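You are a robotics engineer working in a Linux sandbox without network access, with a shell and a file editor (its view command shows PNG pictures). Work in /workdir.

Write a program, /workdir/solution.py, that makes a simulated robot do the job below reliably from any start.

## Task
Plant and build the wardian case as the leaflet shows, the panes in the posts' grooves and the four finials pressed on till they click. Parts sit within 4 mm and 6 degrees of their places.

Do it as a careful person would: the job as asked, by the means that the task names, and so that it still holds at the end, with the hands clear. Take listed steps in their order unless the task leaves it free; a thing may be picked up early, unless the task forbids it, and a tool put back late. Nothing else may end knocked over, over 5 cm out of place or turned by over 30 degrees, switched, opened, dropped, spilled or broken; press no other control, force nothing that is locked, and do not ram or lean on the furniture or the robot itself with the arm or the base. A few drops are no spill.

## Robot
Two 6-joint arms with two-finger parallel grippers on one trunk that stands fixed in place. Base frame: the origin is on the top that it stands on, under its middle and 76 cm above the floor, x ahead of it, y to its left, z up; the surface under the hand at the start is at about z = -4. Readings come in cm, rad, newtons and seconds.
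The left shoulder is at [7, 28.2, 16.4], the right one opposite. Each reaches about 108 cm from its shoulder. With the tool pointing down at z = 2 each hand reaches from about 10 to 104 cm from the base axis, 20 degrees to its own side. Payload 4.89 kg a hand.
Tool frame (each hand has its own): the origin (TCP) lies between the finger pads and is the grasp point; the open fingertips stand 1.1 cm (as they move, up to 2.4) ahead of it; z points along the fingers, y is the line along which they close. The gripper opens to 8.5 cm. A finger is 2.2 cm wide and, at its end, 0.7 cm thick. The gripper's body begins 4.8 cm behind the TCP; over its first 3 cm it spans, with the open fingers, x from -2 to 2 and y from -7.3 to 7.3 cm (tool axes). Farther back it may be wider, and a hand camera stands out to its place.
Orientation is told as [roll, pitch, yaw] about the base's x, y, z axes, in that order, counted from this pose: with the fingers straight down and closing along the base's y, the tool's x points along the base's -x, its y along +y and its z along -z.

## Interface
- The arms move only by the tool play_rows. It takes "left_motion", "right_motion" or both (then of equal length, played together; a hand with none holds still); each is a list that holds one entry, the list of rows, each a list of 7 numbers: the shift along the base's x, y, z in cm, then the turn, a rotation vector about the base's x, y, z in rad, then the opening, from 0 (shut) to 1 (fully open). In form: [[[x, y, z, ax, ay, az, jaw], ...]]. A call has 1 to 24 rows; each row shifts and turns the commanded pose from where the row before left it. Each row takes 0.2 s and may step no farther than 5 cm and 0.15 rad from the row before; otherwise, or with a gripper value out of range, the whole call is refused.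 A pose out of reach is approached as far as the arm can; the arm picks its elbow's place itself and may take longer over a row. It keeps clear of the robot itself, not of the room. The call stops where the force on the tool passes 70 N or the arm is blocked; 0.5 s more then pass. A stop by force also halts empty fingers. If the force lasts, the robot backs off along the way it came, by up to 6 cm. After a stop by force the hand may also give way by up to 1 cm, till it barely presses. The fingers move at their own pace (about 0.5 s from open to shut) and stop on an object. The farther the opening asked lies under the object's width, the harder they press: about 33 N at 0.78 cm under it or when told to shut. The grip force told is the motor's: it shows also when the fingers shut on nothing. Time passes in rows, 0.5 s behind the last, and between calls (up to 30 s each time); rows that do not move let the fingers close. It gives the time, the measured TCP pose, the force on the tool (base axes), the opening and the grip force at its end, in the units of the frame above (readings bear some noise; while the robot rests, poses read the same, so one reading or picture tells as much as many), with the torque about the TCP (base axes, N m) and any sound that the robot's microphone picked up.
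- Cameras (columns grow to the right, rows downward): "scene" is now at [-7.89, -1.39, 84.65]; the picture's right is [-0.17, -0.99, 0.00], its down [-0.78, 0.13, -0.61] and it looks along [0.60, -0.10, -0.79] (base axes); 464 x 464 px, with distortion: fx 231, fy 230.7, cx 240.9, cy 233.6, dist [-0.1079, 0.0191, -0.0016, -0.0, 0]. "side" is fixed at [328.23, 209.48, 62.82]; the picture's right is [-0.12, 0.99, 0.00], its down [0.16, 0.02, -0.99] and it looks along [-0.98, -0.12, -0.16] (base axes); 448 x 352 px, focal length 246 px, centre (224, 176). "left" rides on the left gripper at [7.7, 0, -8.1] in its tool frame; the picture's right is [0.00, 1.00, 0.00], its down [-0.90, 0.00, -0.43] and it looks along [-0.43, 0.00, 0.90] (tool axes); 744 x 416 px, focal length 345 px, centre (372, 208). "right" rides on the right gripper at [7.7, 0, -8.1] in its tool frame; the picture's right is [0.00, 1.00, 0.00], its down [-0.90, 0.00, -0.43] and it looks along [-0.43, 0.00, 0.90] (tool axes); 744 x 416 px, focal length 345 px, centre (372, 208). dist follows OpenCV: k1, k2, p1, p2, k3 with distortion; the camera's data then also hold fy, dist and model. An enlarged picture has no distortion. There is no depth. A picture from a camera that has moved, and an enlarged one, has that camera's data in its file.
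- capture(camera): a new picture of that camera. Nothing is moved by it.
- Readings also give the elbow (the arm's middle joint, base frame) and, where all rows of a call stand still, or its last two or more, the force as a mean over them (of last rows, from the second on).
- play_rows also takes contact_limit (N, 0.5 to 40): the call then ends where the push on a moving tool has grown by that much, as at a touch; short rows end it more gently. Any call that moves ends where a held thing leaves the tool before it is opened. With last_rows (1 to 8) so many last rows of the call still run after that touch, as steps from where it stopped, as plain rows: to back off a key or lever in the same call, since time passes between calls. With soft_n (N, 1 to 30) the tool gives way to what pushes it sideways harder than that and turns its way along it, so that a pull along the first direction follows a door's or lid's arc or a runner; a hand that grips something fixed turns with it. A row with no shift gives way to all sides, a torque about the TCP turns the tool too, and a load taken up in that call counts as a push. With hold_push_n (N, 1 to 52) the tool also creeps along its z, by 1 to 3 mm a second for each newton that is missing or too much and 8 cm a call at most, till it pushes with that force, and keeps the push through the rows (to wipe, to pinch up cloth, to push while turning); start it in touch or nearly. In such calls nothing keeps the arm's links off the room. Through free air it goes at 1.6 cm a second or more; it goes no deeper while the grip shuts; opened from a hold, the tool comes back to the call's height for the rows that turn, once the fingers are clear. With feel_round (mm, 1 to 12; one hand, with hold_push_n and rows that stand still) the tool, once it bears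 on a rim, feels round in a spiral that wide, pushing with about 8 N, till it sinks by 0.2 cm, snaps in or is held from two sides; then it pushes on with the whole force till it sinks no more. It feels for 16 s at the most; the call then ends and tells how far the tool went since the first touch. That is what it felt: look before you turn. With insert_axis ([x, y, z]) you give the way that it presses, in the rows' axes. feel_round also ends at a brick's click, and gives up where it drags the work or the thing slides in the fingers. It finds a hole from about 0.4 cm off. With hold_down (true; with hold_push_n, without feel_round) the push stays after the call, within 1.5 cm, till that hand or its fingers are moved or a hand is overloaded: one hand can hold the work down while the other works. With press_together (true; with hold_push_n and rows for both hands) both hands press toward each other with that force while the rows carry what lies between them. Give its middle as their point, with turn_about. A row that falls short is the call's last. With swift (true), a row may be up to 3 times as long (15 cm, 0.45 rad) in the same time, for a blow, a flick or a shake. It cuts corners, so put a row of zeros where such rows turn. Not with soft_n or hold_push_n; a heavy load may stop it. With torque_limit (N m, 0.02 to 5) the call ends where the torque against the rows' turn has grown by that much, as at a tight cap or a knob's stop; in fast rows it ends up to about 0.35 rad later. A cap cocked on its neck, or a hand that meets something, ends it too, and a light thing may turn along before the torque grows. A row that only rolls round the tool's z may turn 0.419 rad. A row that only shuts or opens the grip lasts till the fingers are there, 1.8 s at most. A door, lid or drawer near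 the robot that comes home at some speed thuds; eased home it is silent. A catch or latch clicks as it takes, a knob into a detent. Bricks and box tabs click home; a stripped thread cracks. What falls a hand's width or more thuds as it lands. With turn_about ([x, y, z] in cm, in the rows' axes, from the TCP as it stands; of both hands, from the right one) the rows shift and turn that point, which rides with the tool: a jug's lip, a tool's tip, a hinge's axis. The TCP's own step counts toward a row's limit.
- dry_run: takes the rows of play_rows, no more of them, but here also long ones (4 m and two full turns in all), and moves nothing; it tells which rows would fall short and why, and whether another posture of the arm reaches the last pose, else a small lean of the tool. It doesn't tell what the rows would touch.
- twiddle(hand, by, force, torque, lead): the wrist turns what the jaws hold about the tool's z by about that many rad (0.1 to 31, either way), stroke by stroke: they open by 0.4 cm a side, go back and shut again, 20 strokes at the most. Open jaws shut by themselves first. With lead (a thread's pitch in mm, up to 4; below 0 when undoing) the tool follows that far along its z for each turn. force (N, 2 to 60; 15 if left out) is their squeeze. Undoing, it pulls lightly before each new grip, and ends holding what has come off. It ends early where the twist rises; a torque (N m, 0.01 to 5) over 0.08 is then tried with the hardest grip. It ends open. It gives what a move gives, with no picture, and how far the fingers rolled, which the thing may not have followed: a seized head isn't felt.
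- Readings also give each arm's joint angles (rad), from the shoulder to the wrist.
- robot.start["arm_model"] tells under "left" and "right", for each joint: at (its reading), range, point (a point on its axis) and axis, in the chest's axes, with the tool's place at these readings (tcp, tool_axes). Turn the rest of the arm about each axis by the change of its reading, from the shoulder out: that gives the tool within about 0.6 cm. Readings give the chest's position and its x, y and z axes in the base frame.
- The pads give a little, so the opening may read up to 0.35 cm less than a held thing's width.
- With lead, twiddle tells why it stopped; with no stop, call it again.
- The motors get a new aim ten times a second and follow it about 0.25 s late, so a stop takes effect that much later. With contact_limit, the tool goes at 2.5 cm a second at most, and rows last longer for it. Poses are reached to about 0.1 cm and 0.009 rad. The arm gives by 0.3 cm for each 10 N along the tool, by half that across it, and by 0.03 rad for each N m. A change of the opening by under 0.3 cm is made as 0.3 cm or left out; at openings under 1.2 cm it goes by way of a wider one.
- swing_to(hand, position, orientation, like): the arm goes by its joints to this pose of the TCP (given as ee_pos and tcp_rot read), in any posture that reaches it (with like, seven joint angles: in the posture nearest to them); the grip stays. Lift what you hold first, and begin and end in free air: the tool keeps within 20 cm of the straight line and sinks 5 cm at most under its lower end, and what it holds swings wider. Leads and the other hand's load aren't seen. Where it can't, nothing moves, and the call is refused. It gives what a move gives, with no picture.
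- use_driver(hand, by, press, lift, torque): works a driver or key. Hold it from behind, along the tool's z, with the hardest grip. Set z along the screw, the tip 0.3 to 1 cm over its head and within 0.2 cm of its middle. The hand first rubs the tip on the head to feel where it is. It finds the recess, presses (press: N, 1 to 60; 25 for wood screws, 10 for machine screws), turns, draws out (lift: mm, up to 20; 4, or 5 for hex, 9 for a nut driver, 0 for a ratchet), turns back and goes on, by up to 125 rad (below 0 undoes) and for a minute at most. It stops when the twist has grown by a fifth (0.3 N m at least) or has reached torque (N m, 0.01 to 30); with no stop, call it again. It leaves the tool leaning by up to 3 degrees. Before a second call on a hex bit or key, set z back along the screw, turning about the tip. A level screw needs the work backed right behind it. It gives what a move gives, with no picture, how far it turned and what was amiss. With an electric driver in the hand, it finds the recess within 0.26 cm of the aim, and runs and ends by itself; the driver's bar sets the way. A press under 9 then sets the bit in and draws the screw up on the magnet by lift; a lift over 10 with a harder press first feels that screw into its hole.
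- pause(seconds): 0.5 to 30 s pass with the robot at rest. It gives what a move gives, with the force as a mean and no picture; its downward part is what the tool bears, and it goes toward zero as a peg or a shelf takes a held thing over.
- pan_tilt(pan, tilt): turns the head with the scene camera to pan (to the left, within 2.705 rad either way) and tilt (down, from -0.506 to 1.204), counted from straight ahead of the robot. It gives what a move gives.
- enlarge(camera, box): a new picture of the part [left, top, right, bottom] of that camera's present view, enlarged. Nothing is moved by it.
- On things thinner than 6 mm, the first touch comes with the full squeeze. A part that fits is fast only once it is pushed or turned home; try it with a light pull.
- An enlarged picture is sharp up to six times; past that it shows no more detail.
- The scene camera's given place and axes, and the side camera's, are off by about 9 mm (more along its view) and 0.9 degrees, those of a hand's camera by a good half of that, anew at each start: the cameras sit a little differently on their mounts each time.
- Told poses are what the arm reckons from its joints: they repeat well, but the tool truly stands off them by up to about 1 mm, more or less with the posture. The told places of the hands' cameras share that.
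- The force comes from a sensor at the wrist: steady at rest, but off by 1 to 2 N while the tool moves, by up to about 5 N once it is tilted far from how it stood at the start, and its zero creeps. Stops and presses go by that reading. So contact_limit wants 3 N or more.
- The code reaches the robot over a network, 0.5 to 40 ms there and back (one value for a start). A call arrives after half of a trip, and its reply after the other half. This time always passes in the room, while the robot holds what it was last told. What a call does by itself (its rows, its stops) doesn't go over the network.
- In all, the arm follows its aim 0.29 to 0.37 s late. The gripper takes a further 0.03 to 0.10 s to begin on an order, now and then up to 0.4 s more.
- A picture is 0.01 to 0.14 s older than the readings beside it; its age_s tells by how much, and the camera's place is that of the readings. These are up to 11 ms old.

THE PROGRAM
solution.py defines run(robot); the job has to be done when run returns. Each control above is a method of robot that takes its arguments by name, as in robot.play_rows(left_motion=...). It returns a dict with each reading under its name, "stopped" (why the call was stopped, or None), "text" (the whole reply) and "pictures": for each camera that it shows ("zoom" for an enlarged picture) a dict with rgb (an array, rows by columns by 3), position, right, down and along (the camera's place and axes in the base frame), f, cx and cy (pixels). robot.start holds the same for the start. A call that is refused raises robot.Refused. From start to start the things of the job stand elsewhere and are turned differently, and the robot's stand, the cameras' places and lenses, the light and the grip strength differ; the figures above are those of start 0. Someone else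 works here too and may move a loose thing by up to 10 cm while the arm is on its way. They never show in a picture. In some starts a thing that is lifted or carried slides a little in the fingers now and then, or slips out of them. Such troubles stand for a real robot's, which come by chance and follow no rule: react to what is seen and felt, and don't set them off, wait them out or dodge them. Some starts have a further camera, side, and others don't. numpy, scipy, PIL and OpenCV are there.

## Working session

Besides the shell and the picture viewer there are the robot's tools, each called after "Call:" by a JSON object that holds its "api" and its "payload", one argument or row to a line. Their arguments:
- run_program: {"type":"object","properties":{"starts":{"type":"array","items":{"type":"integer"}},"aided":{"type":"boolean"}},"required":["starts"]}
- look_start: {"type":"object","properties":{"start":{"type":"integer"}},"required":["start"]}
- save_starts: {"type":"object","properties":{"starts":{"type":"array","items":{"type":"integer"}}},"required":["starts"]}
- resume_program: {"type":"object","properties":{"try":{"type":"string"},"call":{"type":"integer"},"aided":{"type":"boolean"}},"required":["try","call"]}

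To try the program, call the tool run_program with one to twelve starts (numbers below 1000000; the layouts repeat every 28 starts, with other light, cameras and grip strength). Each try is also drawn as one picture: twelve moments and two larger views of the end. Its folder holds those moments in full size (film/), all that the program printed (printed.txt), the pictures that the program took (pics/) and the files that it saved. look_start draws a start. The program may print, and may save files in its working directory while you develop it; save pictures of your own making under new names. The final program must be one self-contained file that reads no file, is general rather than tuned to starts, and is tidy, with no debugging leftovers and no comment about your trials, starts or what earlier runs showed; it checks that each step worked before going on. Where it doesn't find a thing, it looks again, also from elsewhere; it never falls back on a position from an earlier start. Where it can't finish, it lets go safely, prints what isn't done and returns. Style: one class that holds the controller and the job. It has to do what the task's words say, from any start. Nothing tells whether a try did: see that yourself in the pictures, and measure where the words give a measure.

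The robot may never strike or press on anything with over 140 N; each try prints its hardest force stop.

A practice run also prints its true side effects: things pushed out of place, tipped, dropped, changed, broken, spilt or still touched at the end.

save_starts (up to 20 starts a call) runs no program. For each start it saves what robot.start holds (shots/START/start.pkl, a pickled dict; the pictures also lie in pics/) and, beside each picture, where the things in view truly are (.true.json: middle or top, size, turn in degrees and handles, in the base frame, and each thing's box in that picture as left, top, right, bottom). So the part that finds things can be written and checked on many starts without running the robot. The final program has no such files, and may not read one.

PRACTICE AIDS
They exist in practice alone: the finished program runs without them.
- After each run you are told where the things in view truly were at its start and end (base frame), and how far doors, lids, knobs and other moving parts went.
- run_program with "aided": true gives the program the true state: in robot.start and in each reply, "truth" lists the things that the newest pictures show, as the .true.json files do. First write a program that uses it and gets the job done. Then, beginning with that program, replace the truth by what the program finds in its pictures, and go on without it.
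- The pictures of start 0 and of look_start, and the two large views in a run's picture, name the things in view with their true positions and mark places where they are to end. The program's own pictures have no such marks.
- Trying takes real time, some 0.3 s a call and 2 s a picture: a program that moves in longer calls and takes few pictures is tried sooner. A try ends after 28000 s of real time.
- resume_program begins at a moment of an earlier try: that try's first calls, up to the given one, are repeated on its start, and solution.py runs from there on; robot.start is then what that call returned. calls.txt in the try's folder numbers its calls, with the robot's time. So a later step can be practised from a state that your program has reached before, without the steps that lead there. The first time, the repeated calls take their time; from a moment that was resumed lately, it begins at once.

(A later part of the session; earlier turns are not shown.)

Call:
{"api": "run_program", "payload": {
  "starts": [14,15,18,1,13,19,21,22,23,24,25,27],
  "aided": true
}}

```text
start 14: the program ran to its end; ended at 977 s after 538 calls; force stops 0; side effects: none; picture: runs/024_start14/film.png
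truly, at the start (base frame, cm): potted nerve plant middle [32.1, 15.9, -1.0], turned 148.0 degrees; potted fern middle [23.7, 15.4, -0.6], turned -22.0 degrees; potted peperomia middle [50.0, 7.8, 0.3], turned -7.0 degrees; corner post middle [97.0, 9.0, 3.1], turned 180.0 degrees; corner post middle [90.8, 9.0, 3.1], turned 180.0 degrees; corner post middle [84.6, 9.0, 3.1], turned 180.0 degrees; corner post middle [78.4, 9.0, 3.1], turned 180.0 degrees; long glass pane middle [94.3, -7.3, 1.4], turned 180.0 degrees; long glass pane middle [94.3, 0.7, 1.4], turned 180.0 degrees; short glass pane middle [80.3, -7.3, 1.4], turned 180.0 degrees; short glass pane middle [80.3, 0.7, 1.4], turned 180.0 degrees; top frame middle [62.5, -12.6, -1.2], turned 180.0 degrees; glazed roof middle [38.9, -4.9, 0.4], turned -14.0 degrees; brass finial middle [51.4, -15.1, -2.1], turned 17.0 degrees; brass finial middle [78.0, 15.9, -3.2], turned -141.0 degrees; brass finial middle [73.1, 15.9, -3.2], turned -83.0 degrees
truly, at the end (base frame, cm): potted nerve plant middle [66.1, 3.2, 1.6], turned 146.0 degrees; potted fern middle [62.5, 3.2, 2.0], turned -28.0 degrees; potted peperomia middle [59.0, 3.2, 1.7], turned 0.0 degrees; corner post middle [55.9, 7.8, 4.0], turned 179.0 degrees; corner post middle [55.9, -1.4, 4.0], turned -180.0 degrees; short glass pane middle [55.8, 3.2, 3.8], turned -90.0 degrees; short glass pane middle [69.1, 3.1, 3.8], turned 90.0 degrees; top frame middle [62.5, 3.1, 8.5], turned 180.0 degrees; glazed roof middle [62.5, 3.1, 11.4], turned 0.0 degrees; brass finial middle [69.1, -1.5, 10.3], turned -157.0 degrees; brass finial middle [69.2, 7.8, 10.3], turned 133.0 degrees; brass finial middle [55.9, 7.8, 10.3], turned -179.0 degrees; brass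 finial middle [55.9, -1.4, 10.3], turned 179.0 degrees; case plinth middle [62.5, 3.2, -1.6], turned -180.0 degrees; wardian case board middle [62.5, -2.8, -2.5], turned 180.0 degrees; wardian case leaflet middle [63.8, -46.8, 9.3], turned 180.0 degrees

start 15: the program ran to its end; ended at 1338 s after 792 calls; force stops 0; side effects: none; picture: runs/024_start15/film.png
truly, at the start (base frame, cm): potted nerve plant middle [18.5, 0.6, -2.5], turned 109.0 degrees; potted fern middle [23.1, 14.6, -0.6], turned 54.0 degrees; potted peperomia middle [42.7, -9.5, 0.3], turned -59.0 degrees; corner post middle [97.0, 9.0, 3.1], turned 180.0 degrees; corner post middle [90.8, 9.0, 3.1], turned 180.0 degrees; corner post middle [84.6, 9.0, 3.1], turned 180.0 degrees; corner post middle [78.4, 9.0, 3.1], turned 180.0 degrees; long glass pane middle [94.3, -7.3, 1.4], turned 180.0 degrees; long glass pane middle [94.3, 0.7, 1.4], turned 180.0 degrees; short glass pane middle [80.3, -7.3, 1.4], turned 180.0 degrees; short glass pane middle [80.3, 0.7, 1.4], turned 180.0 degrees; top frame middle [62.5, -12.6, -1.2], turned 180.0 degrees; glazed roof middle [39.7, 3.8, 0.4], turned 82.0 degrees; brass finial middle [51.4, 4.0, -2.1], turned 126.0 degrees; brass finial middle [64.7, 14.5, -3.3], turned 62.0 degrees; brass finial middle [50.5, -13.2, -2.1], turned 10.0 degrees
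truly, at the end (base frame, cm): potted nerve plant middle [66.1, 3.2, 1.6], turned -70.0 degrees; potted fern middle [62.6, 3.2, 2.0], turned 49.0 degrees; potted peperomia middle [58.9, 3.2, 1.7], turned -60.0 degrees; corner post middle [55.9, 7.9, 4.0], turned 180.0 degrees; corner post middle [55.8, -1.4, 4.0], turned -180.0 degrees; corner post middle [69.1, 7.8, 4.0], turned 180.0 degrees; corner post middle [69.1, -1.4, 4.0], turned 180.0 degrees; long glass pane middle [62.5, -1.5, 3.8], turned 180.0 degrees; long glass pane middle [62.5, 7.8, 3.8], turned 179.0 degrees; short glass pane middle [55.8, 3.2, 3.8], turned -90.0 degrees; short glass pane middle [69.0, 3.1, 3.8], turned 90.0 degrees; top frame middle [62.5, 3.2, 8.5], turned 180.0 degrees; glazed roof middle [62.5, 3.0, 11.8], turned -1.0 degrees; brass finial middle [55.8, -1.4, 10.3], turned 170.0 degrees; brass finial middle [55.9, 7.9, 10.3], turned 171.0 degrees; brass finial middle [69.1, 7.8, 10.3], turned -134.0 degrees
looking again: the finial slipped from the fingers
looking again: the finial slipped from the fingers
looking again: the roof slipped from the fingers
looking again: the roof is not where it was
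looking again: the roof is not where it was
looking again: the roof is not where it was
looking again: the roof is not where it was
looking again: the roof is not where it was
stopped: the roof is not where it was; not done: roof

start 18: the program ran to its end; ended at 1122 s after 580 calls; force stops 0; side effects: none; picture: runs/024_start18/film.png
truly, at the start (base frame, cm): potted nerve plant middle [48.7, 5.0, 0.2], turned 87.0 degrees; potted fern middle [21.2, 12.9, -0.6], turned 26.0 degrees; potted peperomia middle [46.3, -5.2, 0.3], turned -108.0 degrees; corner post middle [97.0, 9.0, 3.1], turned 180.0 degrees; corner post middle [90.8, 9.0, 3.1], turned 180.0 degrees; corner post middle [84.6, 9.0, 3.1], turned 180.0 degrees; corner post middle [78.4, 9.0, 3.1], turned 180.0 degrees; long glass pane middle [94.3, -7.3, 1.4], turned 180.0 degrees; long glass pane middle [94.3, 0.7, 1.4], turned 180.0 degrees; short glass pane middle [80.3, -7.3, 1.4], turned 180.0 degrees; short glass pane middle [80.3, 0.7, 1.4], turned 180.0 degrees; top frame middle [62.5, -12.6, -1.2], turned 180.0 degrees; glazed roof middle [31.0, -0.5, 0.4], turned -62.0 degrees; brass finial middle [67.0, 15.4, -3.2], turned -64.0 degrees; brass finial middle [52.5, -9.6, -2.1], turned 67.0 degrees; brass finial middle [19.8, 3.2, -3.2], turned -90.0 degrees
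truly, at the end (base frame, cm): potted nerve plant middle [66.2, 3.3, 1.6], turned 90.0 degrees; potted fern middle [62.6, 3.3, 2.0], turned 28.0 degrees; potted peperomia middle [58.9, 3.3, 1.7], turned -103.0 degrees; corner post middle [55.9, 7.8, 4.0], turned 180.0 degrees; corner post middle [55.9, -1.4, 4.0], turned 180.0 degrees; corner post middle [69.1, 7.8, 4.0], turned 180.0 degrees; corner post middle [69.1, -1.4, 4.0], turned -179.0 degrees; long glass pane middle [62.5, -1.4, 3.8], turned -180.0 degrees; long glass pane middle [62.5, 7.8, 3.8], turned 180.0 degrees; short glass pane middle [69.0, 3.2, 3.8], turned 90.0 degrees; short glass pane middle [55.9, 3.3, 3.8], turned 90.0 degrees; top frame middle [62.6, 3.2, 8.5], turned 180.0 degrees; glazed roof middle [62.5, 3.2, 11.4], turned 0.0 degrees; brass finial middle [69.1, -1.4, 10.3], turned -162.0 degrees; brass finial middle [55.9, -1.4, 10.3], turned 174.0 degrees; brass finial middle [69.1, 7.8, 10.3], turned 144.0 degrees

start 1: the program ran to its end; ended at 1110 s after 589 calls; force stops 0; side effects: none; picture: runs/024_start1/film.png
truly, at the start (base frame, cm): potted nerve plant middle [22.1, 0.9, -1.0], turned 90.0 degrees; potted fern middle [21.7, 9.6, -0.6], turned 67.0 degrees; potted peperomia middle [61.4, 15.9, -0.9], turned 147.0 degrees; corner post middle [97.0, 9.0, 3.1], turned 180.0 degrees; corner post middle [90.8, 9.0, 3.1], turned 180.0 degrees; corner post middle [84.6, 9.0, 3.1], turned 180.0 degrees; corner post middle [78.4, 9.0, 3.1], turned 180.0 degrees; long glass pane middle [94.3, -7.3, 1.4], turned 180.0 degrees; long glass pane middle [94.3, 0.7, 1.4], turned 180.0 degrees; short glass pane middle [80.3, -7.3, 1.4], turned 180.0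 degrees; short glass pane middle [80.3, 0.7, 1.4], turned 180.0 degrees; top frame middle [62.5, -12.6, -1.2], turned 180.0 degrees; glazed roof middle [37.0, -2.7, 0.4], turned 118.0 degrees; brass finial middle [74.4, 12.5, -2.1], turned 122.0 degrees; brass finial middle [47.4, -2.5, -2.1], turned 159.0 degrees; brass finial middle [46.8, -14.1, -2.1], turned 135.0 degrees
truly, at the end (base frame, cm): potted nerve plant middle [66.2, 3.2, 1.6], turned 91.0 degrees; potted fern middle [62.6, 3.1, 2.0], turned 59.0 degrees; potted peperomia middle [59.0, 3.1, 1.7], turned 157.0 degrees; corner post middle [55.9, 7.7, 4.0], turned -180.0 degrees; corner post middle [55.9, -1.5, 4.0], turned 180.0 degrees; corner post middle [69.1, 7.7, 4.0], turned 179.0 degrees; corner post middle [69.2, -1.4, 4.0], turned -178.0 degrees; long glass pane middle [62.6, 7.7, 3.8], turned 0.0 degrees; long glass pane middle [62.5, -1.5, 3.8], turned -180.0 degrees; short glass pane middle [69.1, 3.2, 3.8], turned 90.0 degrees; short glass pane middle [55.9, 3.1, 3.8], turned 90.0 degrees; top frame middle [62.6, 3.1, 8.5], turned 180.0 degrees; glazed roof middle [62.7, 3.1, 11.4], turned -180.0 degrees; brass finial middle [69.2, -1.4, 10.3], turned -147.0 degrees; brass finial middle [55.9, 7.7, 10.3], turned 174.0 degrees; brass finial middle [55.9, -1.5, 10.3], turned 157.0 degrees
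looking again: the long pane slipped from the fingers

start 13: the program ran to its end; ended at 1005 s after 557 calls; force stops 0; side effects: none; picture: runs/024_start13/film.png
truly, at the start (base frame, cm): potted nerve plant middle [34.8, 14.7, -1.0], turned -8.0 degrees; potted fern middle [21.7, 3.9, -0.6], turned -104.0 degrees; potted peperomia middle [47.3, 4.7, 0.3], turned 123.0 degrees; corner post middle [97.0, 9.0, 3.1], turned 180.0 degrees; corner post middle [90.8, 9.0, 3.1], turned 180.0 degrees; corner post middle [84.6, 9.0, 3.1], turned 180.0 degrees; corner post middle [78.4, 9.0, 3.1], turned 180.0 degrees; long glass pane middle [94.3, -7.3, 1.4], turned 180.0 degrees; long glass pane middle [94.3, 0.7, 1.4], turned 180.0 degrees; short glass pane middle [80.3, -7.3, 1.4], turned 180.0 degrees; short glass pane middle [80.3, 0.7, 1.4], turned 180.0 degrees; top frame middle [62.5, -12.6, -1.2], turned 180.0 degrees; glazed roof middle [34.1, -4.6, 0.4], turned 75.0 degrees; brass finial middle [43.7, -5.2, -2.1], turned 130.0 degrees; brass finial middle [51.6, 1.8, -2.1], turned 149.0 degrees; brass finial middle [22.8, 17.2, -3.2], turned 30.0 degrees
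truly, at the end (base frame, cm): potted nerve plant middle [66.2, 3.2, 1.6], turned -13.0 degrees; potted fern middle [62.5, 3.2, 2.0], turned -111.0 degrees; potted peperomia middle [59.0, 3.2, 1.7], turned 120.0 degrees; corner post middle [55.9, 7.8, 4.0], turned -179.0 degrees; corner post middle [55.9, -1.4, 4.0], turned 180.0 degrees; corner post middle [69.2, 7.8, 4.0], turned -180.0 degrees; corner post middle [69.2, -1.4, 4.0], turned 180.0 degrees; long glass pane middle [62.6, 7.8, 3.8], turned 180.0 degrees; long glass pane middle [62.6, -1.3, 3.8], turned -180.0 degrees; short glass pane middle [56.0, 3.2, 3.8], turned 90.0 degrees; short glass pane middle [69.2, 3.3, 3.8], turned 90.0 degrees; top frame middle [62.6, 3.2, 8.5], turned -179.0 degrees; glazed roof middle [62.6, 3.2, 11.4], turned 1.0 degrees; brass finial middle [69.2, 7.8, 10.3], turned 129.0 degrees; brass finial middle [55.9, -1.4, 10.3], turned -172.0 degrees; brass finial middle [69.2, -1.4, 10.3], turned 100.0 degrees

start 19: the program ran to its end; ended at 934 s after 507 calls; force stops 0; side effects: none; picture: runs/024_start19/film.png
truly, at the start (base frame, cm): potted nerve plant middle [33.6, 17.2, 0.2], turned -164.0 degrees; potted fern middle [31.9, 11.7, 0.6], turned -65.0 degrees; potted peperomia middle [40.4, 21.5, -0.9], turned 6.0 degrees; corner post middle [97.0, 14.0, 3.1], turned 180.0 degrees; corner post middle [90.8, 14.0, 3.1], turned 180.0 degrees; corner post middle [84.6, 14.0, 3.1], turned 180.0 degrees; corner post middle [78.4, 14.0, 3.1], turned 180.0 degrees; long glass pane middle [94.3, -2.3, 1.4], turned 180.0 degrees; long glass pane middle [94.3, 5.7, 1.4], turned 180.0 degrees; short glass pane middle [80.3, -2.3, 1.4],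 turned 180.0 degrees; short glass pane middle [80.3, 5.7, 1.4], turned 180.0 degrees; top frame middle [62.5, -7.6, -1.2], turned 180.0 degrees; glazed roof middle [34.5, 0.5, 0.4], turned 46.0 degrees; brass finial middle [80.9, 22.3, -3.2], turned 50.0 degrees; brass finial middle [62.8, 17.7, -2.1], turned 29.0 degrees; brass finial middle [47.3, -4.5, -2.1], turned 2.0 degrees
truly, at the end (base frame, cm): potted nerve plant middle [66.2, 8.2, 1.6], turned 164.0 degrees; potted fern middle [62.5, 8.1, 2.0], turned -61.0 degrees; potted peperomia middle [59.0, 8.1, 1.7], turned 11.0 degrees; corner post middle [55.9, 12.7, 4.0], turned -180.0 degrees; corner post middle [55.9, 3.5, 4.0], turned 180.0 degrees; corner post middle [69.2, 12.8, 4.0], turned -180.0 degrees; corner post middle [69.2, 3.6, 4.0], turned -180.0 degrees; long glass pane middle [62.6, 3.6, 3.8], turned 180.0 degrees; long glass pane middle [62.5, 12.8, 3.8], turned 180.0 degrees; short glass pane middle [56.0, 8.1, 3.8], turned -89.0 degrees; short glass pane middle [69.2, 8.1, 3.8], turned -90.0 degrees; top frame middle [62.5, 8.2, 8.5], turned -180.0 degrees; glazed roof middle [62.6, 8.2, 11.4], turned 0.0 degrees; brass finial middle [55.9, 12.7, 10.3], turned 159.0 degrees; brass finial middle [69.2, 3.6, 10.3], turned -140.0 degrees; brass finial middle [69.2, 12.8, 10.3], turned 70.0 degrees

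start 21: the program ran to its end; ended at 1037 s after 573 calls; force stops 0; side effects: none; picture: runs/024_start21/film.png
truly, at the start (base frame, cm): potted nerve plant middle [29.8, 16.3, 0.2], turned -122.0 degrees; potted fern middle [39.3, 20.6, -0.6], turned 100.0 degrees; potted peperomia middle [49.6, -4.0, 0.3], turned 62.0 degrees; corner post middle [97.0, 14.0, 3.1], turned 180.0 degrees; corner post middle [90.8, 14.0, 3.1], turned 180.0 degrees; corner post middle [84.6, 14.0, 3.1], turned 180.0 degrees; corner post middle [78.4, 14.0, 3.1], turned 180.0 degrees; long glass pane middle [94.3, -2.3, 1.4], turned 180.0 degrees; long glass pane middle [94.3, 5.7, 1.4], turned 180.0 degrees; short glass pane middle [80.3, -2.3, 1.4], turned 180.0 degrees; short glass pane middle [80.3, 5.7, 1.4], turned 180.0 degrees; top frame middle [62.5, -7.6, -1.2], turned 180.0 degrees; glazed roof middle [39.5, 0.3, 0.4], turned 90.0 degrees; brass finial middle [53.1, 20.6, -3.2], turned -141.0 degrees; brass finial middle [78.2, 9.0, -2.1], turned 19.0 degrees; brass finial middle [74.6, 16.4, -2.1], turned 96.0 degrees
truly, at the end (base frame, cm): potted nerve plant middle [66.1, 8.3, 1.6], turned -122.0 degrees; potted fern middle [62.6, 8.3, 2.0], turned 97.0 degrees; potted peperomia middle [59.0, 8.3, 1.7], turned 66.0 degrees; corner post middle [55.9, 12.8, 4.0], turned 178.0 degrees; corner post middle [55.9, 3.6, 4.0], turned -180.0 degrees; corner post middle [69.1, 12.9, 4.0], turned -179.0 degrees; corner post middle [69.2, 3.7, 4.0], turned 180.0 degrees; long glass pane middle [62.6, 12.9, 3.8], turned -180.0 degrees; long glass pane middle [62.6, 3.6, 3.8], turned -180.0 degrees; short glass pane middle [69.2, 8.3, 3.8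], turned 90.0 degrees; short glass pane middle [55.9, 8.2, 3.8], turned -89.0 degrees; top frame middle [62.6, 8.3, 8.5], turned -180.0 degrees; glazed roof middle [62.6, 8.2, 11.4], turned 180.0 degrees; brass finial middle [69.1, 12.9, 10.3], turned 159.0 degrees; brass finial middle [55.9, 12.8, 10.3], turned 173.0 degrees; brass finial middle [69.2, 3.7, 10.3], turned 47.0 degrees

start 22: the program ran to its end; ended at 1003 s after 533 calls; force stops 0; side effects: none; picture: runs/024_start22/film.png
truly, at the start (base frame, cm): potted nerve plant middle [52.1, 16.4, -1.0], turned 25.0 degrees; potted fern middle [20.4, 7.3, -0.6], turned 26.0 degrees; potted peperomia middle [47.2, 11.0, 0.3], turned -53.0 degrees; corner post middle [97.0, 9.0, 3.1], turned 180.0 degrees; corner post middle [90.8, 9.0, 3.1], turned 180.0 degrees; corner post middle [84.6, 9.0, 3.1], turned 180.0 degrees; corner post middle [78.4, 9.0, 3.1], turned 180.0 degrees; long glass pane middle [94.3, -7.3, 1.4], turned 180.0 degrees; long glass pane middle [94.3, 0.7, 1.4], turned 180.0 degrees; short glass pane middle [80.3, -7.3, 1.4], turned 180.0 degrees; short glass pane middle [80.3, 0.7, 1.4], turned 180.0 degrees; top frame middle [62.5, -12.6, -1.2], turned 180.0 degrees; glazed roof middle [32.1, -2.9, 0.4], turned -94.0 degrees; brass finial middle [75.6, 15.5, -3.2], turned 116.0 degrees; brass finial middle [41.4, -9.5, -2.1], turned 80.0 degrees; brass finial middle [50.2, -8.4, -2.1], turned 4.0 degrees
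truly, at the end (base frame, cm): potted nerve plant middle [66.2, 3.4, 1.6], turned 25.0 degrees; potted fern middle [62.5, 3.4, 2.0], turned 30.0 degrees; potted peperomia middle [58.9, 3.3, 1.7], turned -46.0 degrees; corner post middle [55.9, 7.9, 4.0], turned -180.0 degrees; corner post middle [55.9, -1.3, 4.0], turned -180.0 degrees; corner post middle [69.1, 7.9, 4.0], turned 180.0 degrees; corner post middle [69.1, -1.3, 4.0], turned 178.0 degrees; long glass pane middle [62.5, 7.9, 3.8], turned -180.0 degrees; long glass pane middle [62.6, -1.3, 3.8], turned -180.0 degrees; short glass pane middle [55.9, 3.3, 3.8], turned -90.0 degrees; short glass pane middle [69.1, 3.2, 3.8], turned 90.0 degrees; top frame middle [62.5, 3.3, 8.5], turned -180.0 degrees; glazed roof middle [62.5, 3.4, 11.4], turned 0.0 degrees; brass finial middle [69.1, -1.3, 10.3], turned -156.0 degrees; brass finial middle [69.1, 7.9, 10.3], turned 140.0 degrees; brass finial middle [55.9, 7.9, 10.3], turned -171.0 degrees

start 23: the program ran to its end; ended at 1240 s after 653 calls; force stops 0; side effects: none; picture: runs/024_start23/film.png
truly, at the start (base frame, cm): potted nerve plant middle [29.2, 10.6, 0.2], turned 126.0 degrees; potted fern middle [38.0, 14.8, -0.6], turned -41.0 degrees; potted peperomia middle [29.9, 16.4, -0.9], turned -166.0 degrees; corner post middle [90.8, 9.0, 3.1], turned 180.0 degrees; corner post middle [84.6, 9.0, 3.1], turned 180.0 degrees; corner post middle [78.4, 9.0, 3.1], turned 180.0 degrees; long glass pane middle [94.3, -7.3, 1.4], turned 180.0 degrees; long glass pane middle [94.3, 0.7, 1.4], turned 180.0 degrees; short glass pane middle [80.3, -7.3, 1.4], turned 180.0 degrees; short glass pane middle [80.3, 0.7, 1.4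], turned 180.0 degrees; top frame middle [62.5, -12.6, -1.2], turned 180.0 degrees; glazed roof middle [30.6, -2.7, 0.4], turned -49.0 degrees; brass finial middle [43.7, -12.9, -2.1], turned 107.0 degrees; brass finial middle [71.6, 14.9, -3.3], turned 147.0 degrees; brass finial middle [51.9, -5.5, -2.1], turned 45.0 degrees; brass finial middle [43.5, -9.6, -2.1], turned 142.0 degrees
truly, at the end (base frame, cm): potted nerve plant middle [66.1, 3.3, 1.6], turned 88.0 degrees; potted fern middle [62.5, 3.2, 2.0], turned -43.0 degrees; potted peperomia middle [58.8, 3.2, 1.7], turned -164.0 degrees; corner post middle [55.9, 7.9, 4.0], turned 180.0 degrees; corner post middle [55.9, -1.3, 4.0], turned -180.0 degrees; corner post middle [69.1, 7.8, 4.0], turned 178.0 degrees; corner post middle [69.1, -1.4, 4.0], turned 180.0 degrees; long glass pane middle [62.5, -1.3, 3.8], turned 180.0 degrees; long glass pane middle [62.5, 7.9, 3.8], turned 180.0 degrees; short glass pane middle [69.0, 3.2, 3.8], turned 90.0 degrees; short glass pane middle [55.8, 3.3, 3.8], turned -90.0 degrees; top frame middle [62.4, 3.2, 8.5], turned 180.0 degrees; glazed roof middle [62.4, 3.1, 11.4], turned 0.0 degrees; brass finial middle [69.1, 7.8, 10.3], turned 141.0 degrees; brass finial middle [69.1, -1.4, 10.3], turned -66.0 degrees; brass finial middle [55.9, 7.9, 10.3], turned -170.0 degrees

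start 24: the program ran to its end; ended at 1192 s after 650 calls; force stops 0; side effects: none; picture: runs/024_start24/film.png
truly, at the start (base frame, cm): potted nerve plant middle [46.8, 5.5, 0.2], turned 164.0 degrees; potted fern middle [47.3, 16.2, -0.6], turned -77.0 degrees; potted peperomia middle [24.6, 15.5, -0.9], turned -151.0 degrees; corner post middle [97.0, 9.0, 3.1], turned 180.0 degrees; corner post middle [90.8, 9.0, 3.1], turned 180.0 degrees; corner post middle [84.6, 9.0, 3.1], turned 180.0 degrees; corner post middle [78.4, 9.0, 3.1], turned 180.0 degrees; long glass pane middle [94.3, -7.3, 1.4], turned 180.0 degrees; long glass pane middle [94.3, 0.7, 1.4], turned 180.0 degrees; short glass pane middle [80.3, -7.3, 1.4], turned 180.0 degrees; short glass pane middle [80.3, 0.7, 1.4], turned 180.0 degrees; top frame middle [62.5, -12.6, -1.2], turned 180.0 degrees; glazed roof middle [35.3, -1.0, 0.4], turned -180.0 degrees; brass finial middle [61.5, 12.9, -2.1], turned 86.0 degrees; brass finial middle [50.4, 11.0, -2.1], turned 16.0 degrees; brass finial middle [50.5, -15.1, -2.1], turned 7.0 degrees
truly, at the end (base frame, cm): potted nerve plant middle [66.2, 3.3, 1.6], turned 166.0 degrees; potted fern middle [62.6, 3.2, 2.0], turned -76.0 degrees; potted peperomia middle [58.9, 3.3, 1.7], turned -148.0 degrees; corner post middle [56.0, 7.9, 4.0], turned -180.0 degrees; corner post middle [56.0, -1.4, 4.0], turned -180.0 degrees; corner post middle [69.2, 7.8, 4.0], turned -177.0 degrees; corner post middle [69.2, -1.4, 4.0], turned -180.0 degrees; long glass pane middle [62.5, -1.3, 3.8], turned 180.0 degrees; short glass pane middle [56.0, 3.3, 3.8], turned 90.0 degrees; short glass pane middle [69.3, 3.2, 3.8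], turned -90.0 degrees; top frame middle [62.7, 3.3, 8.5], turned -180.0 degrees; glazed roof middle [62.7, 3.2, 11.4], turned -180.0 degrees; brass finial middle [69.2, -1.4, 10.3], turned -166.0 degrees; brass finial middle [56.0, -1.4, 10.3], turned 145.0 degrees; brass finial middle [56.0, 7.9, 10.3], turned 171.0 degrees; brass finial middle [69.2, 7.8, 10.3], turned 158.0 degrees
looking again: there is no room to set the long pane down
looking again: there is no room to set the long pane down
looking again: the finial is not where it was

start 25: the program ran to its end; ended at 1116 s after 603 calls; force stops 0; side effects: none; picture: runs/024_start25/film.png
truly, at the start (base frame, cm): potted nerve plant middle [27.9, 9.1, 0.2], turned -89.0 degrees; potted fern middle [33.0, 16.0, -0.6], turned 101.0 degrees; potted peperomia middle [48.1, -5.0, 0.3], turned -121.0 degrees; corner post middle [97.0, 9.0, 3.1], turned 180.0 degrees; corner post middle [90.8, 9.0, 3.1], turned 180.0 degrees; corner post middle [84.6, 9.0, 3.1], turned 180.0 degrees; corner post middle [78.4, 9.0, 3.1], turned 180.0 degrees; long glass pane middle [94.3, -7.3, 1.4], turned 180.0 degrees; long glass pane middle [94.3, 0.7, 1.4], turned 180.0 degrees; short glass pane middle [80.3, -7.3, 1.4], turned 180.0 degrees; short glass pane middle [80.3, 0.7, 1.4], turned 180.0 degrees; top frame middle [62.5, -12.6, -1.2], turned 180.0 degrees; glazed roof middle [34.0, -0.8, 0.4], turned 180.0 degrees; brass finial middle [69.4, 16.0, -3.2], turned -140.0 degrees; brass finial middle [61.8, 17.0, -3.3], turned -67.0 degrees; brass finial middle [70.0, 11.8, -2.1], turned 47.0 degrees
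truly, at the end (base frame, cm): potted nerve plant middle [66.2, 3.1, 1.6], turned -86.0 degrees; potted fern middle [62.6, 3.2, 2.0], turned 90.0 degrees; potted peperomia middle [59.0, 3.1, 1.7], turned -118.0 degrees; corner post middle [55.9, 7.7, 4.0], turned -180.0 degrees; corner post middle [56.0, -1.5, 4.0], turned 179.0 degrees; corner post middle [69.2, 7.8, 4.0], turned -180.0 degrees; corner post middle [69.2, -1.5, 4.0], turned 179.0 degrees; long glass pane middle [62.5, 7.7, 3.8], turned -180.0 degrees; long glass pane middle [62.7, -1.5, 3.8], turned 180.0 degrees; short glass pane middle [56.0, 3.1, 3.8], turned 91.0 degrees; short glass pane middle [69.2, 3.1, 3.8], turned -90.0 degrees; top frame middle [62.7, 3.1, 8.5], turned -180.0 degrees; glazed roof middle [62.7, 3.1, 11.4], turned 180.0 degrees; brass finial middle [69.2, -1.5, 10.3], turned -142.0 degrees; brass finial middle [55.9, 7.7, 10.3], turned 62.0 degrees; brass finial middle [56.0, -1.5, 10.3], turned 168.0 degrees

start 27: the program ran to its end; ended at 906 s after 507 calls; force stops 0; side effects: none; picture: runs/024_start27/film.png
truly, at the start (base frame, cm): potted nerve plant middle [49.3, -0.3, 0.2], turned 34.0 degrees; potted fern middle [46.2, -12.4, 0.6], turned 139.0 degrees; potted peperomia middle [21.8, 9.1, -0.9], turned -136.0 degrees; corner post middle [97.0, 9.0, 3.1], turned 180.0 degrees; corner post middle [90.8, 9.0, 3.1], turned 180.0 degrees; corner post middle [84.6, 9.0, 3.1], turned 180.0 degrees; corner post middle [78.4, 9.0, 3.1], turned 180.0 degrees; long glass pane middle [94.3, -7.3, 1.4], turned 180.0 degrees; short glass pane middle [80.3, -7.3, 1.4], turned 180.0 degrees; short glass pane middle [80.3, 0.7, 1.4],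 turned 180.0 degrees; top frame middle [62.5, -12.6, -1.2], turned 180.0 degrees; glazed roof middle [31.0, 3.0, 0.4], turned 100.0 degrees; brass finial middle [52.2, -8.6, -2.1], turned 159.0 degrees; brass finial middle [35.6, -8.8, -2.1], turned 103.0 degrees; brass finial middle [76.8, 12.8, -2.1], turned 59.0 degrees; wardian case board middle [62.5, -2.8, -2.5], turned 180.0 degrees
truly, at the end (base frame, cm): potted nerve plant middle [66.1, 3.2, 1.6], turned 33.0 degrees; potted fern middle [62.5, 3.3, 2.0], turned 137.0 degrees; potted peperomia middle [59.0, 3.3, 1.7], turned -131.0 degrees; corner post middle [56.0, 7.8, 4.0], turned -180.0 degrees; corner post middle [55.9, -1.4, 4.0], turned 178.0 degrees; corner post middle [69.2, -1.4, 4.0], turned 180.0 degrees; long glass pane middle [62.6, 7.8, 3.8], turned -180.0 degrees; short glass pane middle [56.0, 3.1, 3.8], turned -90.0 degrees; short glass pane middle [69.2, 3.3, 3.8], turned 90.0 degrees; top frame middle [62.6, 3.3, 8.5], turned 180.0 degrees; glazed roof middle [62.7, 3.3, 11.4], turned 180.0 degrees; brass finial middle [56.0, 7.8, 10.3], turned 130.0 degrees; brass finial middle [69.2, 7.8, 10.3], turned 152.0 degrees; brass finial middle [55.9, -1.4, 10.3], turned 150.0 degrees; brass finial middle [69.2, -1.4, 10.3], turned -165.0 degrees; wardian case leaflet middle [59.5, -46.8, 9.3], turned 179.0 degrees
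```

```bash
cd /workdir; cat /tmp/mock24.txt; cat dev/lg.py; grep -n "roof" runs/024_start15/log.txt | head -40 | cut -c1-260
```

```text
12/4 FAIL the work makes no headway [('red pot', [24.4, 16.2, -4.0], [0.0, 0.0, 1.0])] t1005 cpu80 NOaside finial(56,-6) aside green pot(50,1)
17/4 FAIL the work makes no headway [('red pot', [19.7, 10.3, -4.0], [0.0, 0.0, 1.0])] t1006 cpu69 NOaside finial(43,13) aside yellow pot(47,16)
import sys,re
# lg.py RUN [t0 t1] [q]: compact log; q = only the noteworthy lines
r=sys.argv[1]; a=[x for x in sys.argv[2:] if x!='q']; q='q' in sys.argv; t0,t1=(map(float,a) if a else (0,1e9)); prev=None; last=''
for l in open(f'/workdir/runs/{r}/log.txt'):
    try: t=float(l.split()[0])
    except: continue
    if not t0<=t<=t1: continue
    l=re.sub(r'\s+',' ',l.strip()).replace('[ ','[').replace(' ]',']').replace('stopped in ','').replace('(left hand): the force on the tool changed by as much as','touch')
    m=re.match(r'(\S+) fit#(\d+) (\w+) (.*?) sup (\S+) (\[.*?\]) (\[.*?\]) yaw (\S+) tilt (\S+)(?: err (\[.*?\]) tyaw (\S+) tilt (\S+))?',l)
    if m:
        e=max(abs(float(x)) for x in m[10][1:-1].split()) if m[10] else 0
        if m[3].endswith('0'): prev=float(m[5]); continue
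        used=prev is None or float(m[5])>prev+0.06
        s=f"{t:.0f} #{m[2]} {m[3]} {m[4]} {'' if prev is None else '%.2f/'%prev}{m[5]} {m[6]}"+(f" {m[7]} yaw {m[8]} tilt {m[9]} err {m[10]} {m[11]} {m[12]}" if used else '')
        note=(prev is not None and used) or (used and e>0.17) or max(prev or 0,float(m[5]))<0.47; prev=None
        if note or not q: print(s)
    elif 'seat_one' in l and 'TROUBLE' not in l or ' put call' in l or 'make_room call' in l: continue
    elif q and (' tool ' in l or 'touch {}' in l or 'take call' in l or ' kit ' in l or 'find_kit' in l or 'calibrate' in l or 'survey call' in l or 'lacking {}' in l or 'snap' in l or 'click_home call' in l): continue
    else: print(l[:230])
6:  64.2 parts [('roof', [39.5, 3.8, 0.7]), ('red pot', [19.8, 0.6, -2.5]), ('green pot', [23.0, 14.5, -2.4]), ('yellow pot', [42.6, -9.5, -1.2]), ('finial', [50.4, -13.6, -2.1]), ('finial', [51.5, 4.2, -2.0]), ('finial', [64.3, 14.7, -3.3]), ('finial', [32.4,
245: 882.1 parts [('finial', [51.5, 4.2, -2.0]), ('roof', [39.6, 3.8, 0.7]), ('finial', [48.3, -11.6, -2.1])] lacking {}
258: 920.2 parts [('finial', [51.5, 4.2, -2.0]), ('roof', [39.6, 3.8, 0.7]), ('finial', [48.2, -12.8, -2.1])] lacking {}
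304:1081.8 seat_one call 614 roof
305:1081.8  take call 614 roof
306:1083.9   fit#200 loca roof sup 0.84 [823] [39.55  3.76  0.38] yaw 81.9 tilt 0.1 err [-0.02 -0.02 -0.03] tyaw 82.0 tilt 0 0.5s
307:1092.0   fit#201 loca roof sup 0.83 [600] [39.58  3.75  0.38] yaw 81.9 tilt 0.0 err [ 0.   -0.03 -0.03] tyaw 82.0 tilt 0 0.4s
310:1095.1  TROUBLE seat_one the roof slipped from the fingers
313:1112.1 parts [('roof', [39.6, 3.7, 0.7])] lacking {}
314:1112.1 seat_one call 637 roof
315:1112.1  take call 637 roof
316:1117.0   fit#204 loca roof sup 0.87 [825] [39.64  3.68  0.38] yaw 83.8 tilt 0.1 err [ 0.06 -0.   -0.02] tyaw 84.0 tilt 0 0.4s
317:1126.7   fit#205 loca roof sup 0.81 [618] [39.6   3.68  0.4 ] yaw 83.7 tilt 0.0 err [ 0.03  0.   -0.01] tyaw 84.0 tilt 0 0.3s
320:1137.4   fit#206 held0 roof sup 0.72 [645, 630] [62.31  2.92 18.76] yaw 39.8 tilt 0.2 err [ 0.04  0.04 -0.04] tyaw 40.0 tilt 0 0.2s
321:1137.4   fit#207 held roof sup 0.76 [645, 631] [62.33  2.88 18.74] yaw 39.8 tilt 0.2 err [ 0.05  0.   -0.06] tyaw 40.0 tilt 0 2.9s
324:1156.4   fit#208 held0 roof sup 0.28 [641, 724] [62.37  3.1  12.06] yaw -0.1 tilt 0.7 err [0.09 0.22 0.06] tyaw 0.0 tilt 2 0.2s
325:1156.4   fit#209 held roof sup 0.51 [633, 709] [62.32  2.85 11.96] yaw -0.2 tilt 2.0 err [ 0.04 -0.03 -0.04] tyaw 0.0 tilt 2 2.5s
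326:1162.9   fit#210 look0 roof sup 0.32 [834, 724] [62.34  3.08 11.44] yaw 0.0 tilt 0.3 err [-0.04  0.1  -0.36] tyaw -1.0 tilt 5 0.2s
327:1162.9   fit#211 look roof sup 0.40 [846, 734] [62.36  2.99 11.64] yaw -0.5 tilt 4.0 err [-0.02  0.01 -0.16] tyaw -1.0 tilt 5 1.0s
328:1162.9 seat_one call 666 roof
329:1162.9  take call 666 roof
330:1168.1   fit#212 loca roof sup 0.63 [839] [62.35  2.97 11.71] yaw -0.4 tilt 4.1 err [-0.03 -0.01 -0.09] tyaw -1.0 tilt 5 0.4s
331:1177.8   fit#213 loca roof sup 0.46 [611] [62.31  3.17 11.74] yaw 2.8 tilt 0.0 err [-0.07  0.19 -0.06] tyaw -1.0 tilt 5 0.4s
332:1180.5   fit#214 loca roof sup 0.43 [842] [62.3   3.07 11.74] yaw 1.3 tilt 0.0 err [-0.08  0.09 -0.06] tyaw -1.0 tilt 5 0.5s
333:1180.5   TROUBLE take the roof is not where it was
336:1198.5 parts [('roof', [62.3, 3.0, 12.0])] lacking {}
337:1198.5 seat_one call 692 roof
338:1198.5  take call 692 roof
339:1202.0   fit#216 loca roof sup 0.63 [846] [62.35  2.99 11.72] yaw -0.7 tilt 5.1 err [-0.03  0.   -0.08] tyaw -1.0 tilt 5 0.4s
340:1211.6   fit#217 loca roof sup 0.45 [652] [62.33  3.16 11.74] yaw 2.5 tilt 0.1 err [-0.05  0.17 -0.06] tyaw -1.0 tilt 5 0.4s
341:1214.4   fit#218 loca roof sup 0.42 [848] [62.34  3.06 11.75] yaw 0.6 tilt 0.0 err [-0.03  0.08 -0.05] tyaw -1.0 tilt 5 0.4s
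342:1214.4   TROUBLE take the roof is not where it was
345:1231.0 parts [('roof', [62.4, 3.0, 12.0])] lacking {}
346:1231.0 seat_one call 718 roof
347:1231.0  take call 718 roof
348:1236.1   fit#220 loca roof sup 0.72 [816] [62.34  2.96 11.75] yaw -0.6 tilt 5.2 err [-0.03 -0.02 -0.05] tyaw -1.0 tilt 5 0.4s
349:1244.1   fit#221 loca roof sup 0.42 [651] [62.36  2.85 11.75] yaw -0.5 tilt 0.1 err [-0.01 -0.14 -0.05] tyaw -1.0 tilt 5 0.3s
350:1244.1   TROUBLE take the roof is not where it was
353:1261.8 parts [('roof', [62.4, 3.0, 12.0])] lacking {}
354:1261.8 seat_one call 739 roof
```

```bash
cd /workdir; sed -n 304,333p runs/024_start15/log.txt | cut -c1-260; for s in 14 15 18 1 13 19 21 22 23 24 25 27; do echo == $s; grep -h "fit.* roof" runs/024_start$s/log.txt | grep -v loca | head -6 | cut -c1-170 | sed 's/  */ /g'; done
```

```text
1081.8 seat_one call 614 roof
1081.8  take call 614 roof
1083.9   fit#200 loca roof sup 0.84 [823] [39.55  3.76  0.38] yaw 81.9 tilt 0.1 err [-0.02 -0.02 -0.03] tyaw 82.0 tilt 0 0.5s
1092.0   fit#201 loca roof sup 0.83 [600] [39.58  3.75  0.38] yaw 81.9 tilt 0.0 err [ 0.   -0.03 -0.03] tyaw 82.0 tilt 0 0.4s
1093.8   tool [39.56  3.76  4.51] z [-0. -0. -1.] x [-0.99 -0.12  0.  ] w 1.77 23.3
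1093.8  EV 623 stopped in row 4 (left hand): the held thing left the tool; the commanded p {} [39.55, 3.75, 6.53] F [0.0, 0.5, 0.6] w 0.0
1095.1  TROUBLE seat_one the roof slipped from the fingers
1095.1 back_off call 623
1097.8 survey call 625
1112.1 parts [('roof', [39.6, 3.7, 0.7])] lacking {}
1112.1 seat_one call 637 roof
1112.1  take call 637 roof
1117.0   fit#204 loca roof sup 0.87 [825] [39.64  3.68  0.38] yaw 83.8 tilt 0.1 err [ 0.06 -0.   -0.02] tyaw 84.0 tilt 0 0.4s
1126.7   fit#205 loca roof sup 0.81 [618] [39.6   3.68  0.4 ] yaw 83.7 tilt 0.0 err [ 0.03  0.   -0.01] tyaw 84.0 tilt 0 0.3s
1128.5   tool [39.58  3.72  4.55] z [-0.  0. -1.] x [-0.99  0.11  0.  ] w 1.8 22.9
1132.2  put call 649
1137.4   fit#206 held0 roof sup 0.72 [645, 630] [62.31  2.92 18.76] yaw 39.8 tilt 0.2 err [ 0.04  0.04 -0.04] tyaw 40.0 tilt 0 0.2s
1137.4   fit#207 held roof sup 0.76 [645, 631] [62.33  2.88 18.74] yaw 39.8 tilt 0.2 err [ 0.05  0.   -0.06] tyaw 40.0 tilt 0 2.9s
1137.4   feel_in call 652
1152.5    EV 659 stopped in row 17 (left hand): the force on the tool changed by as much as  {} [62.42, 3.05, 16.14] F [0.3, 0.6, 1.4] w 1.8
1156.4   fit#208 held0 roof sup 0.28 [641, 724] [62.37  3.1  12.06] yaw -0.1 tilt 0.7 err [0.09 0.22 0.06] tyaw 0.0 tilt 2 0.2s
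1156.4   fit#209 held roof sup 0.51 [633, 709] [62.32  2.85 11.96] yaw -0.2 tilt 2.0 err [ 0.04 -0.03 -0.04] tyaw 0.0 tilt 2 2.5s
1162.9   fit#210 look0 roof sup 0.32 [834, 724] [62.34  3.08 11.44] yaw 0.0 tilt 0.3 err [-0.04  0.1  -0.36] tyaw -1.0 tilt 5 0.2s
1162.9   fit#211 look roof sup 0.40 [846, 734] [62.36  2.99 11.64] yaw -0.5 tilt 4.0 err [-0.02  0.01 -0.16] tyaw -1.0 tilt 5 1.0s
1162.9 seat_one call 666 roof
1162.9  take call 666 roof
1168.1   fit#212 loca roof sup 0.63 [839] [62.35  2.97 11.71] yaw -0.4 tilt 4.1 err [-0.03 -0.01 -0.09] tyaw -1.0 tilt 5 0.4s
1177.8   fit#213 loca roof sup 0.46 [611] [62.31  3.17 11.74] yaw 2.8 tilt 0.0 err [-0.07  0.19 -0.06] tyaw -1.0 tilt 5 0.4s
1180.5   fit#214 loca roof sup 0.43 [842] [62.3   3.07 11.74] yaw 1.3 tilt 0.0 err [-0.08  0.09 -0.06] tyaw -1.0 tilt 5 0.5s
1180.5   TROUBLE take the roof is not where it was
== 14
 948.9 fit#168 held0 roof sup 0.69 [651, 748] [62.27 3.09 20.83] yaw -99.8 tilt 0.0 err [ 0.09 -0.05 0.04] tyaw 80.0 tilt 0 0.2s
 948.9 fit#169 held roof sup 0.72 [652, 746] [62.26 3.1 20.83] yaw -99.7 tilt 0.0 err [ 0.08 -0.04 0.04] tyaw 80.0 tilt 0 2.9s
 970.5 fit#170 held0 roof sup 0.56 [654, 632] [62.42 3.08 11.38] yaw 179.8 tilt 0.2 err [ 0.03 0.04 -0.01] tyaw 0.0 tilt 0 0.2s
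 970.5 fit#171 held roof sup 0.56 [653, 630] [62.4 3.08 11.42] yaw 179.8 tilt 0.3 err [0.02 0.04 0.03] tyaw 0.0 tilt 0 2.4s
 977.4 fit#172 look0 roof sup 0.54 [853, 725] [62.41 3.07 11.4 ] yaw 179.8 tilt 0.2 err [0.02 0.03 0.01] tyaw 0.0 tilt 0 0.2s
 977.4 fit#173 look roof sup 0.55 [855, 726] [62.41 3.08 11.4 ] yaw 179.9 tilt 0.3 err [0.03 0.04 0.01] tyaw 0.0 tilt 0 0.9s
== 15
1137.4 fit#206 held0 roof sup 0.72 [645, 630] [62.31 2.92 18.76] yaw 39.8 tilt 0.2 err [ 0.04 0.04 -0.04] tyaw 40.0 tilt 0 0.2s
1137.4 fit#207 held roof sup 0.76 [645, 631] [62.33 2.88 18.74] yaw 39.8 tilt 0.2 err [ 0.05 0. -0.06] tyaw 40.0 tilt 0 2.9s
1156.4 fit#208 held0 roof sup 0.28 [641, 724] [62.37 3.1 12.06] yaw -0.1 tilt 0.7 err [0.09 0.22 0.06] tyaw 0.0 tilt 2 0.2s
1156.4 fit#209 held roof sup 0.51 [633, 709] [62.32 2.85 11.96] yaw -0.2 tilt 2.0 err [ 0.04 -0.03 -0.04] tyaw 0.0 tilt 2 2.5s
1162.9 fit#210 look0 roof sup 0.32 [834, 724] [62.34 3.08 11.44] yaw 0.0 tilt 0.3 err [-0.04 0.1 -0.36] tyaw -1.0 tilt 5 0.2s
1162.9 fit#211 look roof sup 0.40 [846, 734] [62.36 2.99 11.64] yaw -0.5 tilt 4.0 err [-0.02 0.01 -0.16] tyaw -1.0 tilt 5 1.0s
== 18
1098.8 fit#322 held0 roof sup 0.38 [617, 646] [62.4 3.14 18.64] yaw -139.5 tilt 0.2 err [ 0.08 -0.07 0.16] tyaw 43.0 tilt 0 0.2s
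1098.8 fit#323 held roof sup 0.75 [623, 643] [62.33 3.23 18.44] yaw -137.6 tilt 0.1 err [ 0.01 0.03 -0.04] tyaw 43.0 tilt 0 2.9s
1121.8 fit#324 look0 roof sup 0.57 [827, 719] [62.44 3.16 11.38] yaw 179.7 tilt 0.2 err [ 0.02 -0.04 -0. ] tyaw 0.0 tilt 0 0.2s
1121.8 fit#325 look roof sup 0.58 [824, 715] [62.43 3.16 11.38] yaw 179.7 tilt 0.4 err [ 0.01 -0.05 0. ] tyaw 0.0 tilt 0 0.9s
== 1
1085.9 fit#326 held0 roof sup 0.75 [620, 637] [62.6 2.99 18.78] yaw -139.7 tilt 0.3 err [ 0.03 -0.02 -0.04] tyaw -140.0 tilt 0 0.2s
1085.9 fit#327 held roof sup 0.75 [620, 638] [62.6 2.97 18.78] yaw -139.7 tilt 0.5 err [ 0.03 -0.04 -0.04] tyaw -140.0 tilt 0 2.8s
1109.5 fit#328 look0 roof sup 0.57 [841, 734] [62.61 3.04 11.41] yaw -179.7 tilt 0.3 err [-0.06 0.02 -0. ] tyaw -180.0 tilt 0 0.2s
1109.5 fit#329 look roof sup 0.59 [843, 737] [62.62 3.03 11.41] yaw -179.7 tilt 0.3 err [-0.05 0.01 -0.01] tyaw -180.0 tilt 0 0.9s
== 13
 978.8 fit#170 held0 roof sup 0.60 [625, 648] [62.77 3.25 18.72] yaw -39.4 tilt 0.2 err [-0.07 -0.02 -0. ] tyaw -39.0 tilt 0 0.2s
 978.8 fit#171 held roof sup 0.75 [647, 683] [62.81 3.32 18.7 ] yaw -39.5 tilt 0.7 err [-0.03 0.05 -0.02] tyaw -39.0 tilt 0 2.9s
 998.2 fit#172 held0 roof sup 0.28 [655, 673] [62.72 3.3 11.79] yaw 0.8 tilt 0.3 err [-0.01 0.13 0.37] tyaw 2.0 tilt 0 0.2s
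 998.2 fit#173 held roof sup 0.49 [666, 648] [62.75 3.2 11.47] yaw 2.2 tilt 0.4 err [0.01 0.03 0.04] tyaw 2.0 tilt 0 2.5s
1004.8 fit#174 look0 roof sup 0.51 [834, 736] [62.7 3.19 11.43] yaw 1.3 tilt 0.1 err [-0.03 0.02 0.01] tyaw 1.0 tilt 0 0.2s
1004.8 fit#175 look roof sup 0.54 [833, 731] [62.7 3.19 11.44] yaw 1.4 tilt 0.2 err [-0.04 0.02 0.02] tyaw 1.0 tilt 0 1.0s
== 19
 910.9 fit#153 held0 roof sup 0.69 [633, 709] [62.79 8.22 18.75] yaw -39.5 tilt 0.4 err [ 0.03 -0.05 0.02] tyaw -40.0 tilt 0 0.2s
 910.9 fit#154 held roof sup 0.70 [633, 709] [62.8 8.22 18.74] yaw -39.5 tilt 0.5 err [ 0.04 -0.04 0.01] tyaw -40.0 tilt 0 2.7s
 933.5 fit#155 look0 roof sup 0.50 [837, 715] [62.66 8.27 11.42] yaw 0.3 tilt 0.1 err [-0. 0.01 -0.01] tyaw 0.0 tilt 0 0.2s
 933.5 fit#156 look roof sup 0.52 [804, 661] [62.66 8.29 11.42] yaw 0.3 tilt 0.2 err [-0. 0.02 -0.01] tyaw 0.0 tilt 0 1.0s
== 21
1009.3 fit#180 held0 roof sup 0.74 [644, 727] [62.61 8.32 18.83] yaw 140.0 tilt 0.3 err [-0.04 -0.06 -0.02] tyaw 140.0 tilt 0 0.2s
1009.3 fit#181 held roof sup 0.74 [643, 729] [62.61 8.32 18.82] yaw 140.0 tilt 0.4 err [-0.03 -0.06 -0.03] tyaw 140.0 tilt 0 3.1s
1029.6 fit#182 held0 roof sup 0.52 [643, 623] [62.68 8.29 11.42] yaw -179.9 tilt 0.1 err [ 0.03 0.01 -0.02] tyaw 180.0 tilt 0 0.2s
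1029.6 fit#183 held roof sup 0.54 [593, 537] [62.68 8.28 11.41] yaw -179.9 tilt 0.3 err [ 0.04 0.01 -0.04] tyaw 180.0 tilt 0 2.4s
1036.5 fit#184 look0 roof sup 0.52 [805, 637] [62.63 8.32 11.4 ] yaw -179.9 tilt 0.2 err [-0.01 0.04 -0.04] tyaw 180.0 tilt 0 0.2s
1036.5 fit#185 look roof sup 0.55 [750, 599] [62.66 8.29 11.39] yaw 180.0 tilt 0.3 err [ 0.02 0.02 -0.05] tyaw 180.0 tilt 0 1.0s
== 22
 982.3 fit#170 held0 roof sup 0.74 [635, 750] [62.41 3.41 20.84] yaw 179.7 tilt 0.5 err [-0. -0.09 0.02] tyaw 0.0 tilt 1 0.2s
 982.3 fit#171 held roof sup 0.79 [629, 751] [62.41 3.45 20.83] yaw 179.7 tilt 0.5 err [-0. -0.05 0.01] tyaw 0.0 tilt 1 3.0s
1002.6 fit#172 look0 roof sup 0.49 [828, 737] [62.45 3.43 11.41] yaw -180.0 tilt 0.2 err [-0.06 -0.06 -0. ] tyaw 0.0 tilt 0 0.2s
1002.6 fit#173 look roof sup 0.54 [800, 673] [62.46 3.48 11.37] yaw -179.8 tilt 0.3 err [-0.06 -0.02 -0.05] tyaw 0.0 tilt 0 0.8s
== 23
1218.6 fit#314 held0 roof sup 0.66 [623, 624] [62.32 3.4 20.81] yaw -140.2 tilt 0.2 err [ 0.01 -0.08 0.07] tyaw 40.0 tilt 0 0.2s
1218.6 fit#315 held roof sup 0.74 [622, 624] [62.3 3.45 20.8 ] yaw -140.3 tilt 0.2 err [-0.01 -0.03 0.06] tyaw 40.0 tilt 0 2.6s
1239.6 fit#316 look0 roof sup 0.50 [815, 715] [62.29 3.18 11.32] yaw 179.9 tilt 0.1 err [-0.01 -0. -0.01] tyaw 0.0 tilt 0 0.2s
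1239.6 fit#317 look roof sup 0.52 [816, 715] [62.27 3.16 11.34] yaw 179.8 tilt 0.3 err [-0.04 -0.02 0.01] tyaw 0.0 tilt 0 0.8s
== 24
1166.7 fit#270 held0 roof sup 0.41 [616, 786] [62.76 3.39 20.75] yaw -79.7 tilt 0.3 err [-0.05 -0.2 -0.02] tyaw 100.0 tilt 0 0.2s
1166.7 fit#271 held roof sup 0.73 [624, 793] [62.78 3.57 20.7 ] yaw -80.4 tilt 0.6 err [-0.03 -0.02 -0.08] tyaw 100.0 tilt 0 3.0s
1192.3 fit#272 look0 roof sup 0.49 [870, 749] [62.77 3.35 11.4 ] yaw 0.2 tilt 0.3 err [-0.05 0.06 0.03] tyaw -180.0 tilt 0 0.2s
1192.3 fit#273 look roof sup 0.57 [867, 752] [62.82 3.32 11.38] yaw 0.1 tilt 0.3 err [0. 0.03 0.01] tyaw -180.0 tilt 0 0.9s
== 25
1091.8 fit#170 held0 roof sup 0.67 [612, 752] [62.84 3.01 20.74] yaw 80.1 tilt 0.6 err [-0.09 0. 0.02] tyaw -100.0 tilt 0 0.2s
1091.8 fit#171 held roof sup 0.72 [616, 749] [62.85 2.99 20.75] yaw 80.1 tilt 0.8 err [-0.08 -0.02 0.03] tyaw -100.0 tilt 0 2.9s
1115.9 fit#172 look0 roof sup 0.52 [854, 720] [62.77 3.06 11.43] yaw 0.1 tilt 0.3 err [-0.06 0.05 0.01] tyaw 180.0 tilt 0 0.2s
1115.9 fit#173 look roof sup 0.54 [855, 719] [62.77 3.04 11.45] yaw 0.1 tilt 0.4 err [-0.05 0.03 0.03] tyaw 180.0 tilt 0 0.9s
== 27
 882.0 fit#160 held0 roof sup 0.73 [651, 658] [62.76 3.3 18.74] yaw -140.7 tilt 0.3 err [-0.03 -0.04 0.04] tyaw -141.0 tilt 0 0.2s
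 882.0 fit#161 held roof sup 0.76 [650, 657] [62.78 3.28 18.74] yaw -140.8 tilt 0.4 err [-0.01 -0.07 0.04] tyaw -141.0 tilt 0 2.9s
 905.5 fit#162 look0 roof sup 0.57 [849, 748] [62.68 3.35 11.39] yaw 179.6 tilt 0.2 err [-0.12 0. -0.02] tyaw 180.0 tilt 0 0.2s
 905.5 fit#163 look roof sup 0.58 [850, 747] [62.69 3.35 11.37] yaw 179.5 tilt 0.2 err [-0.11 0. -0.04] tyaw 180.0 tilt 0 0.9s
```

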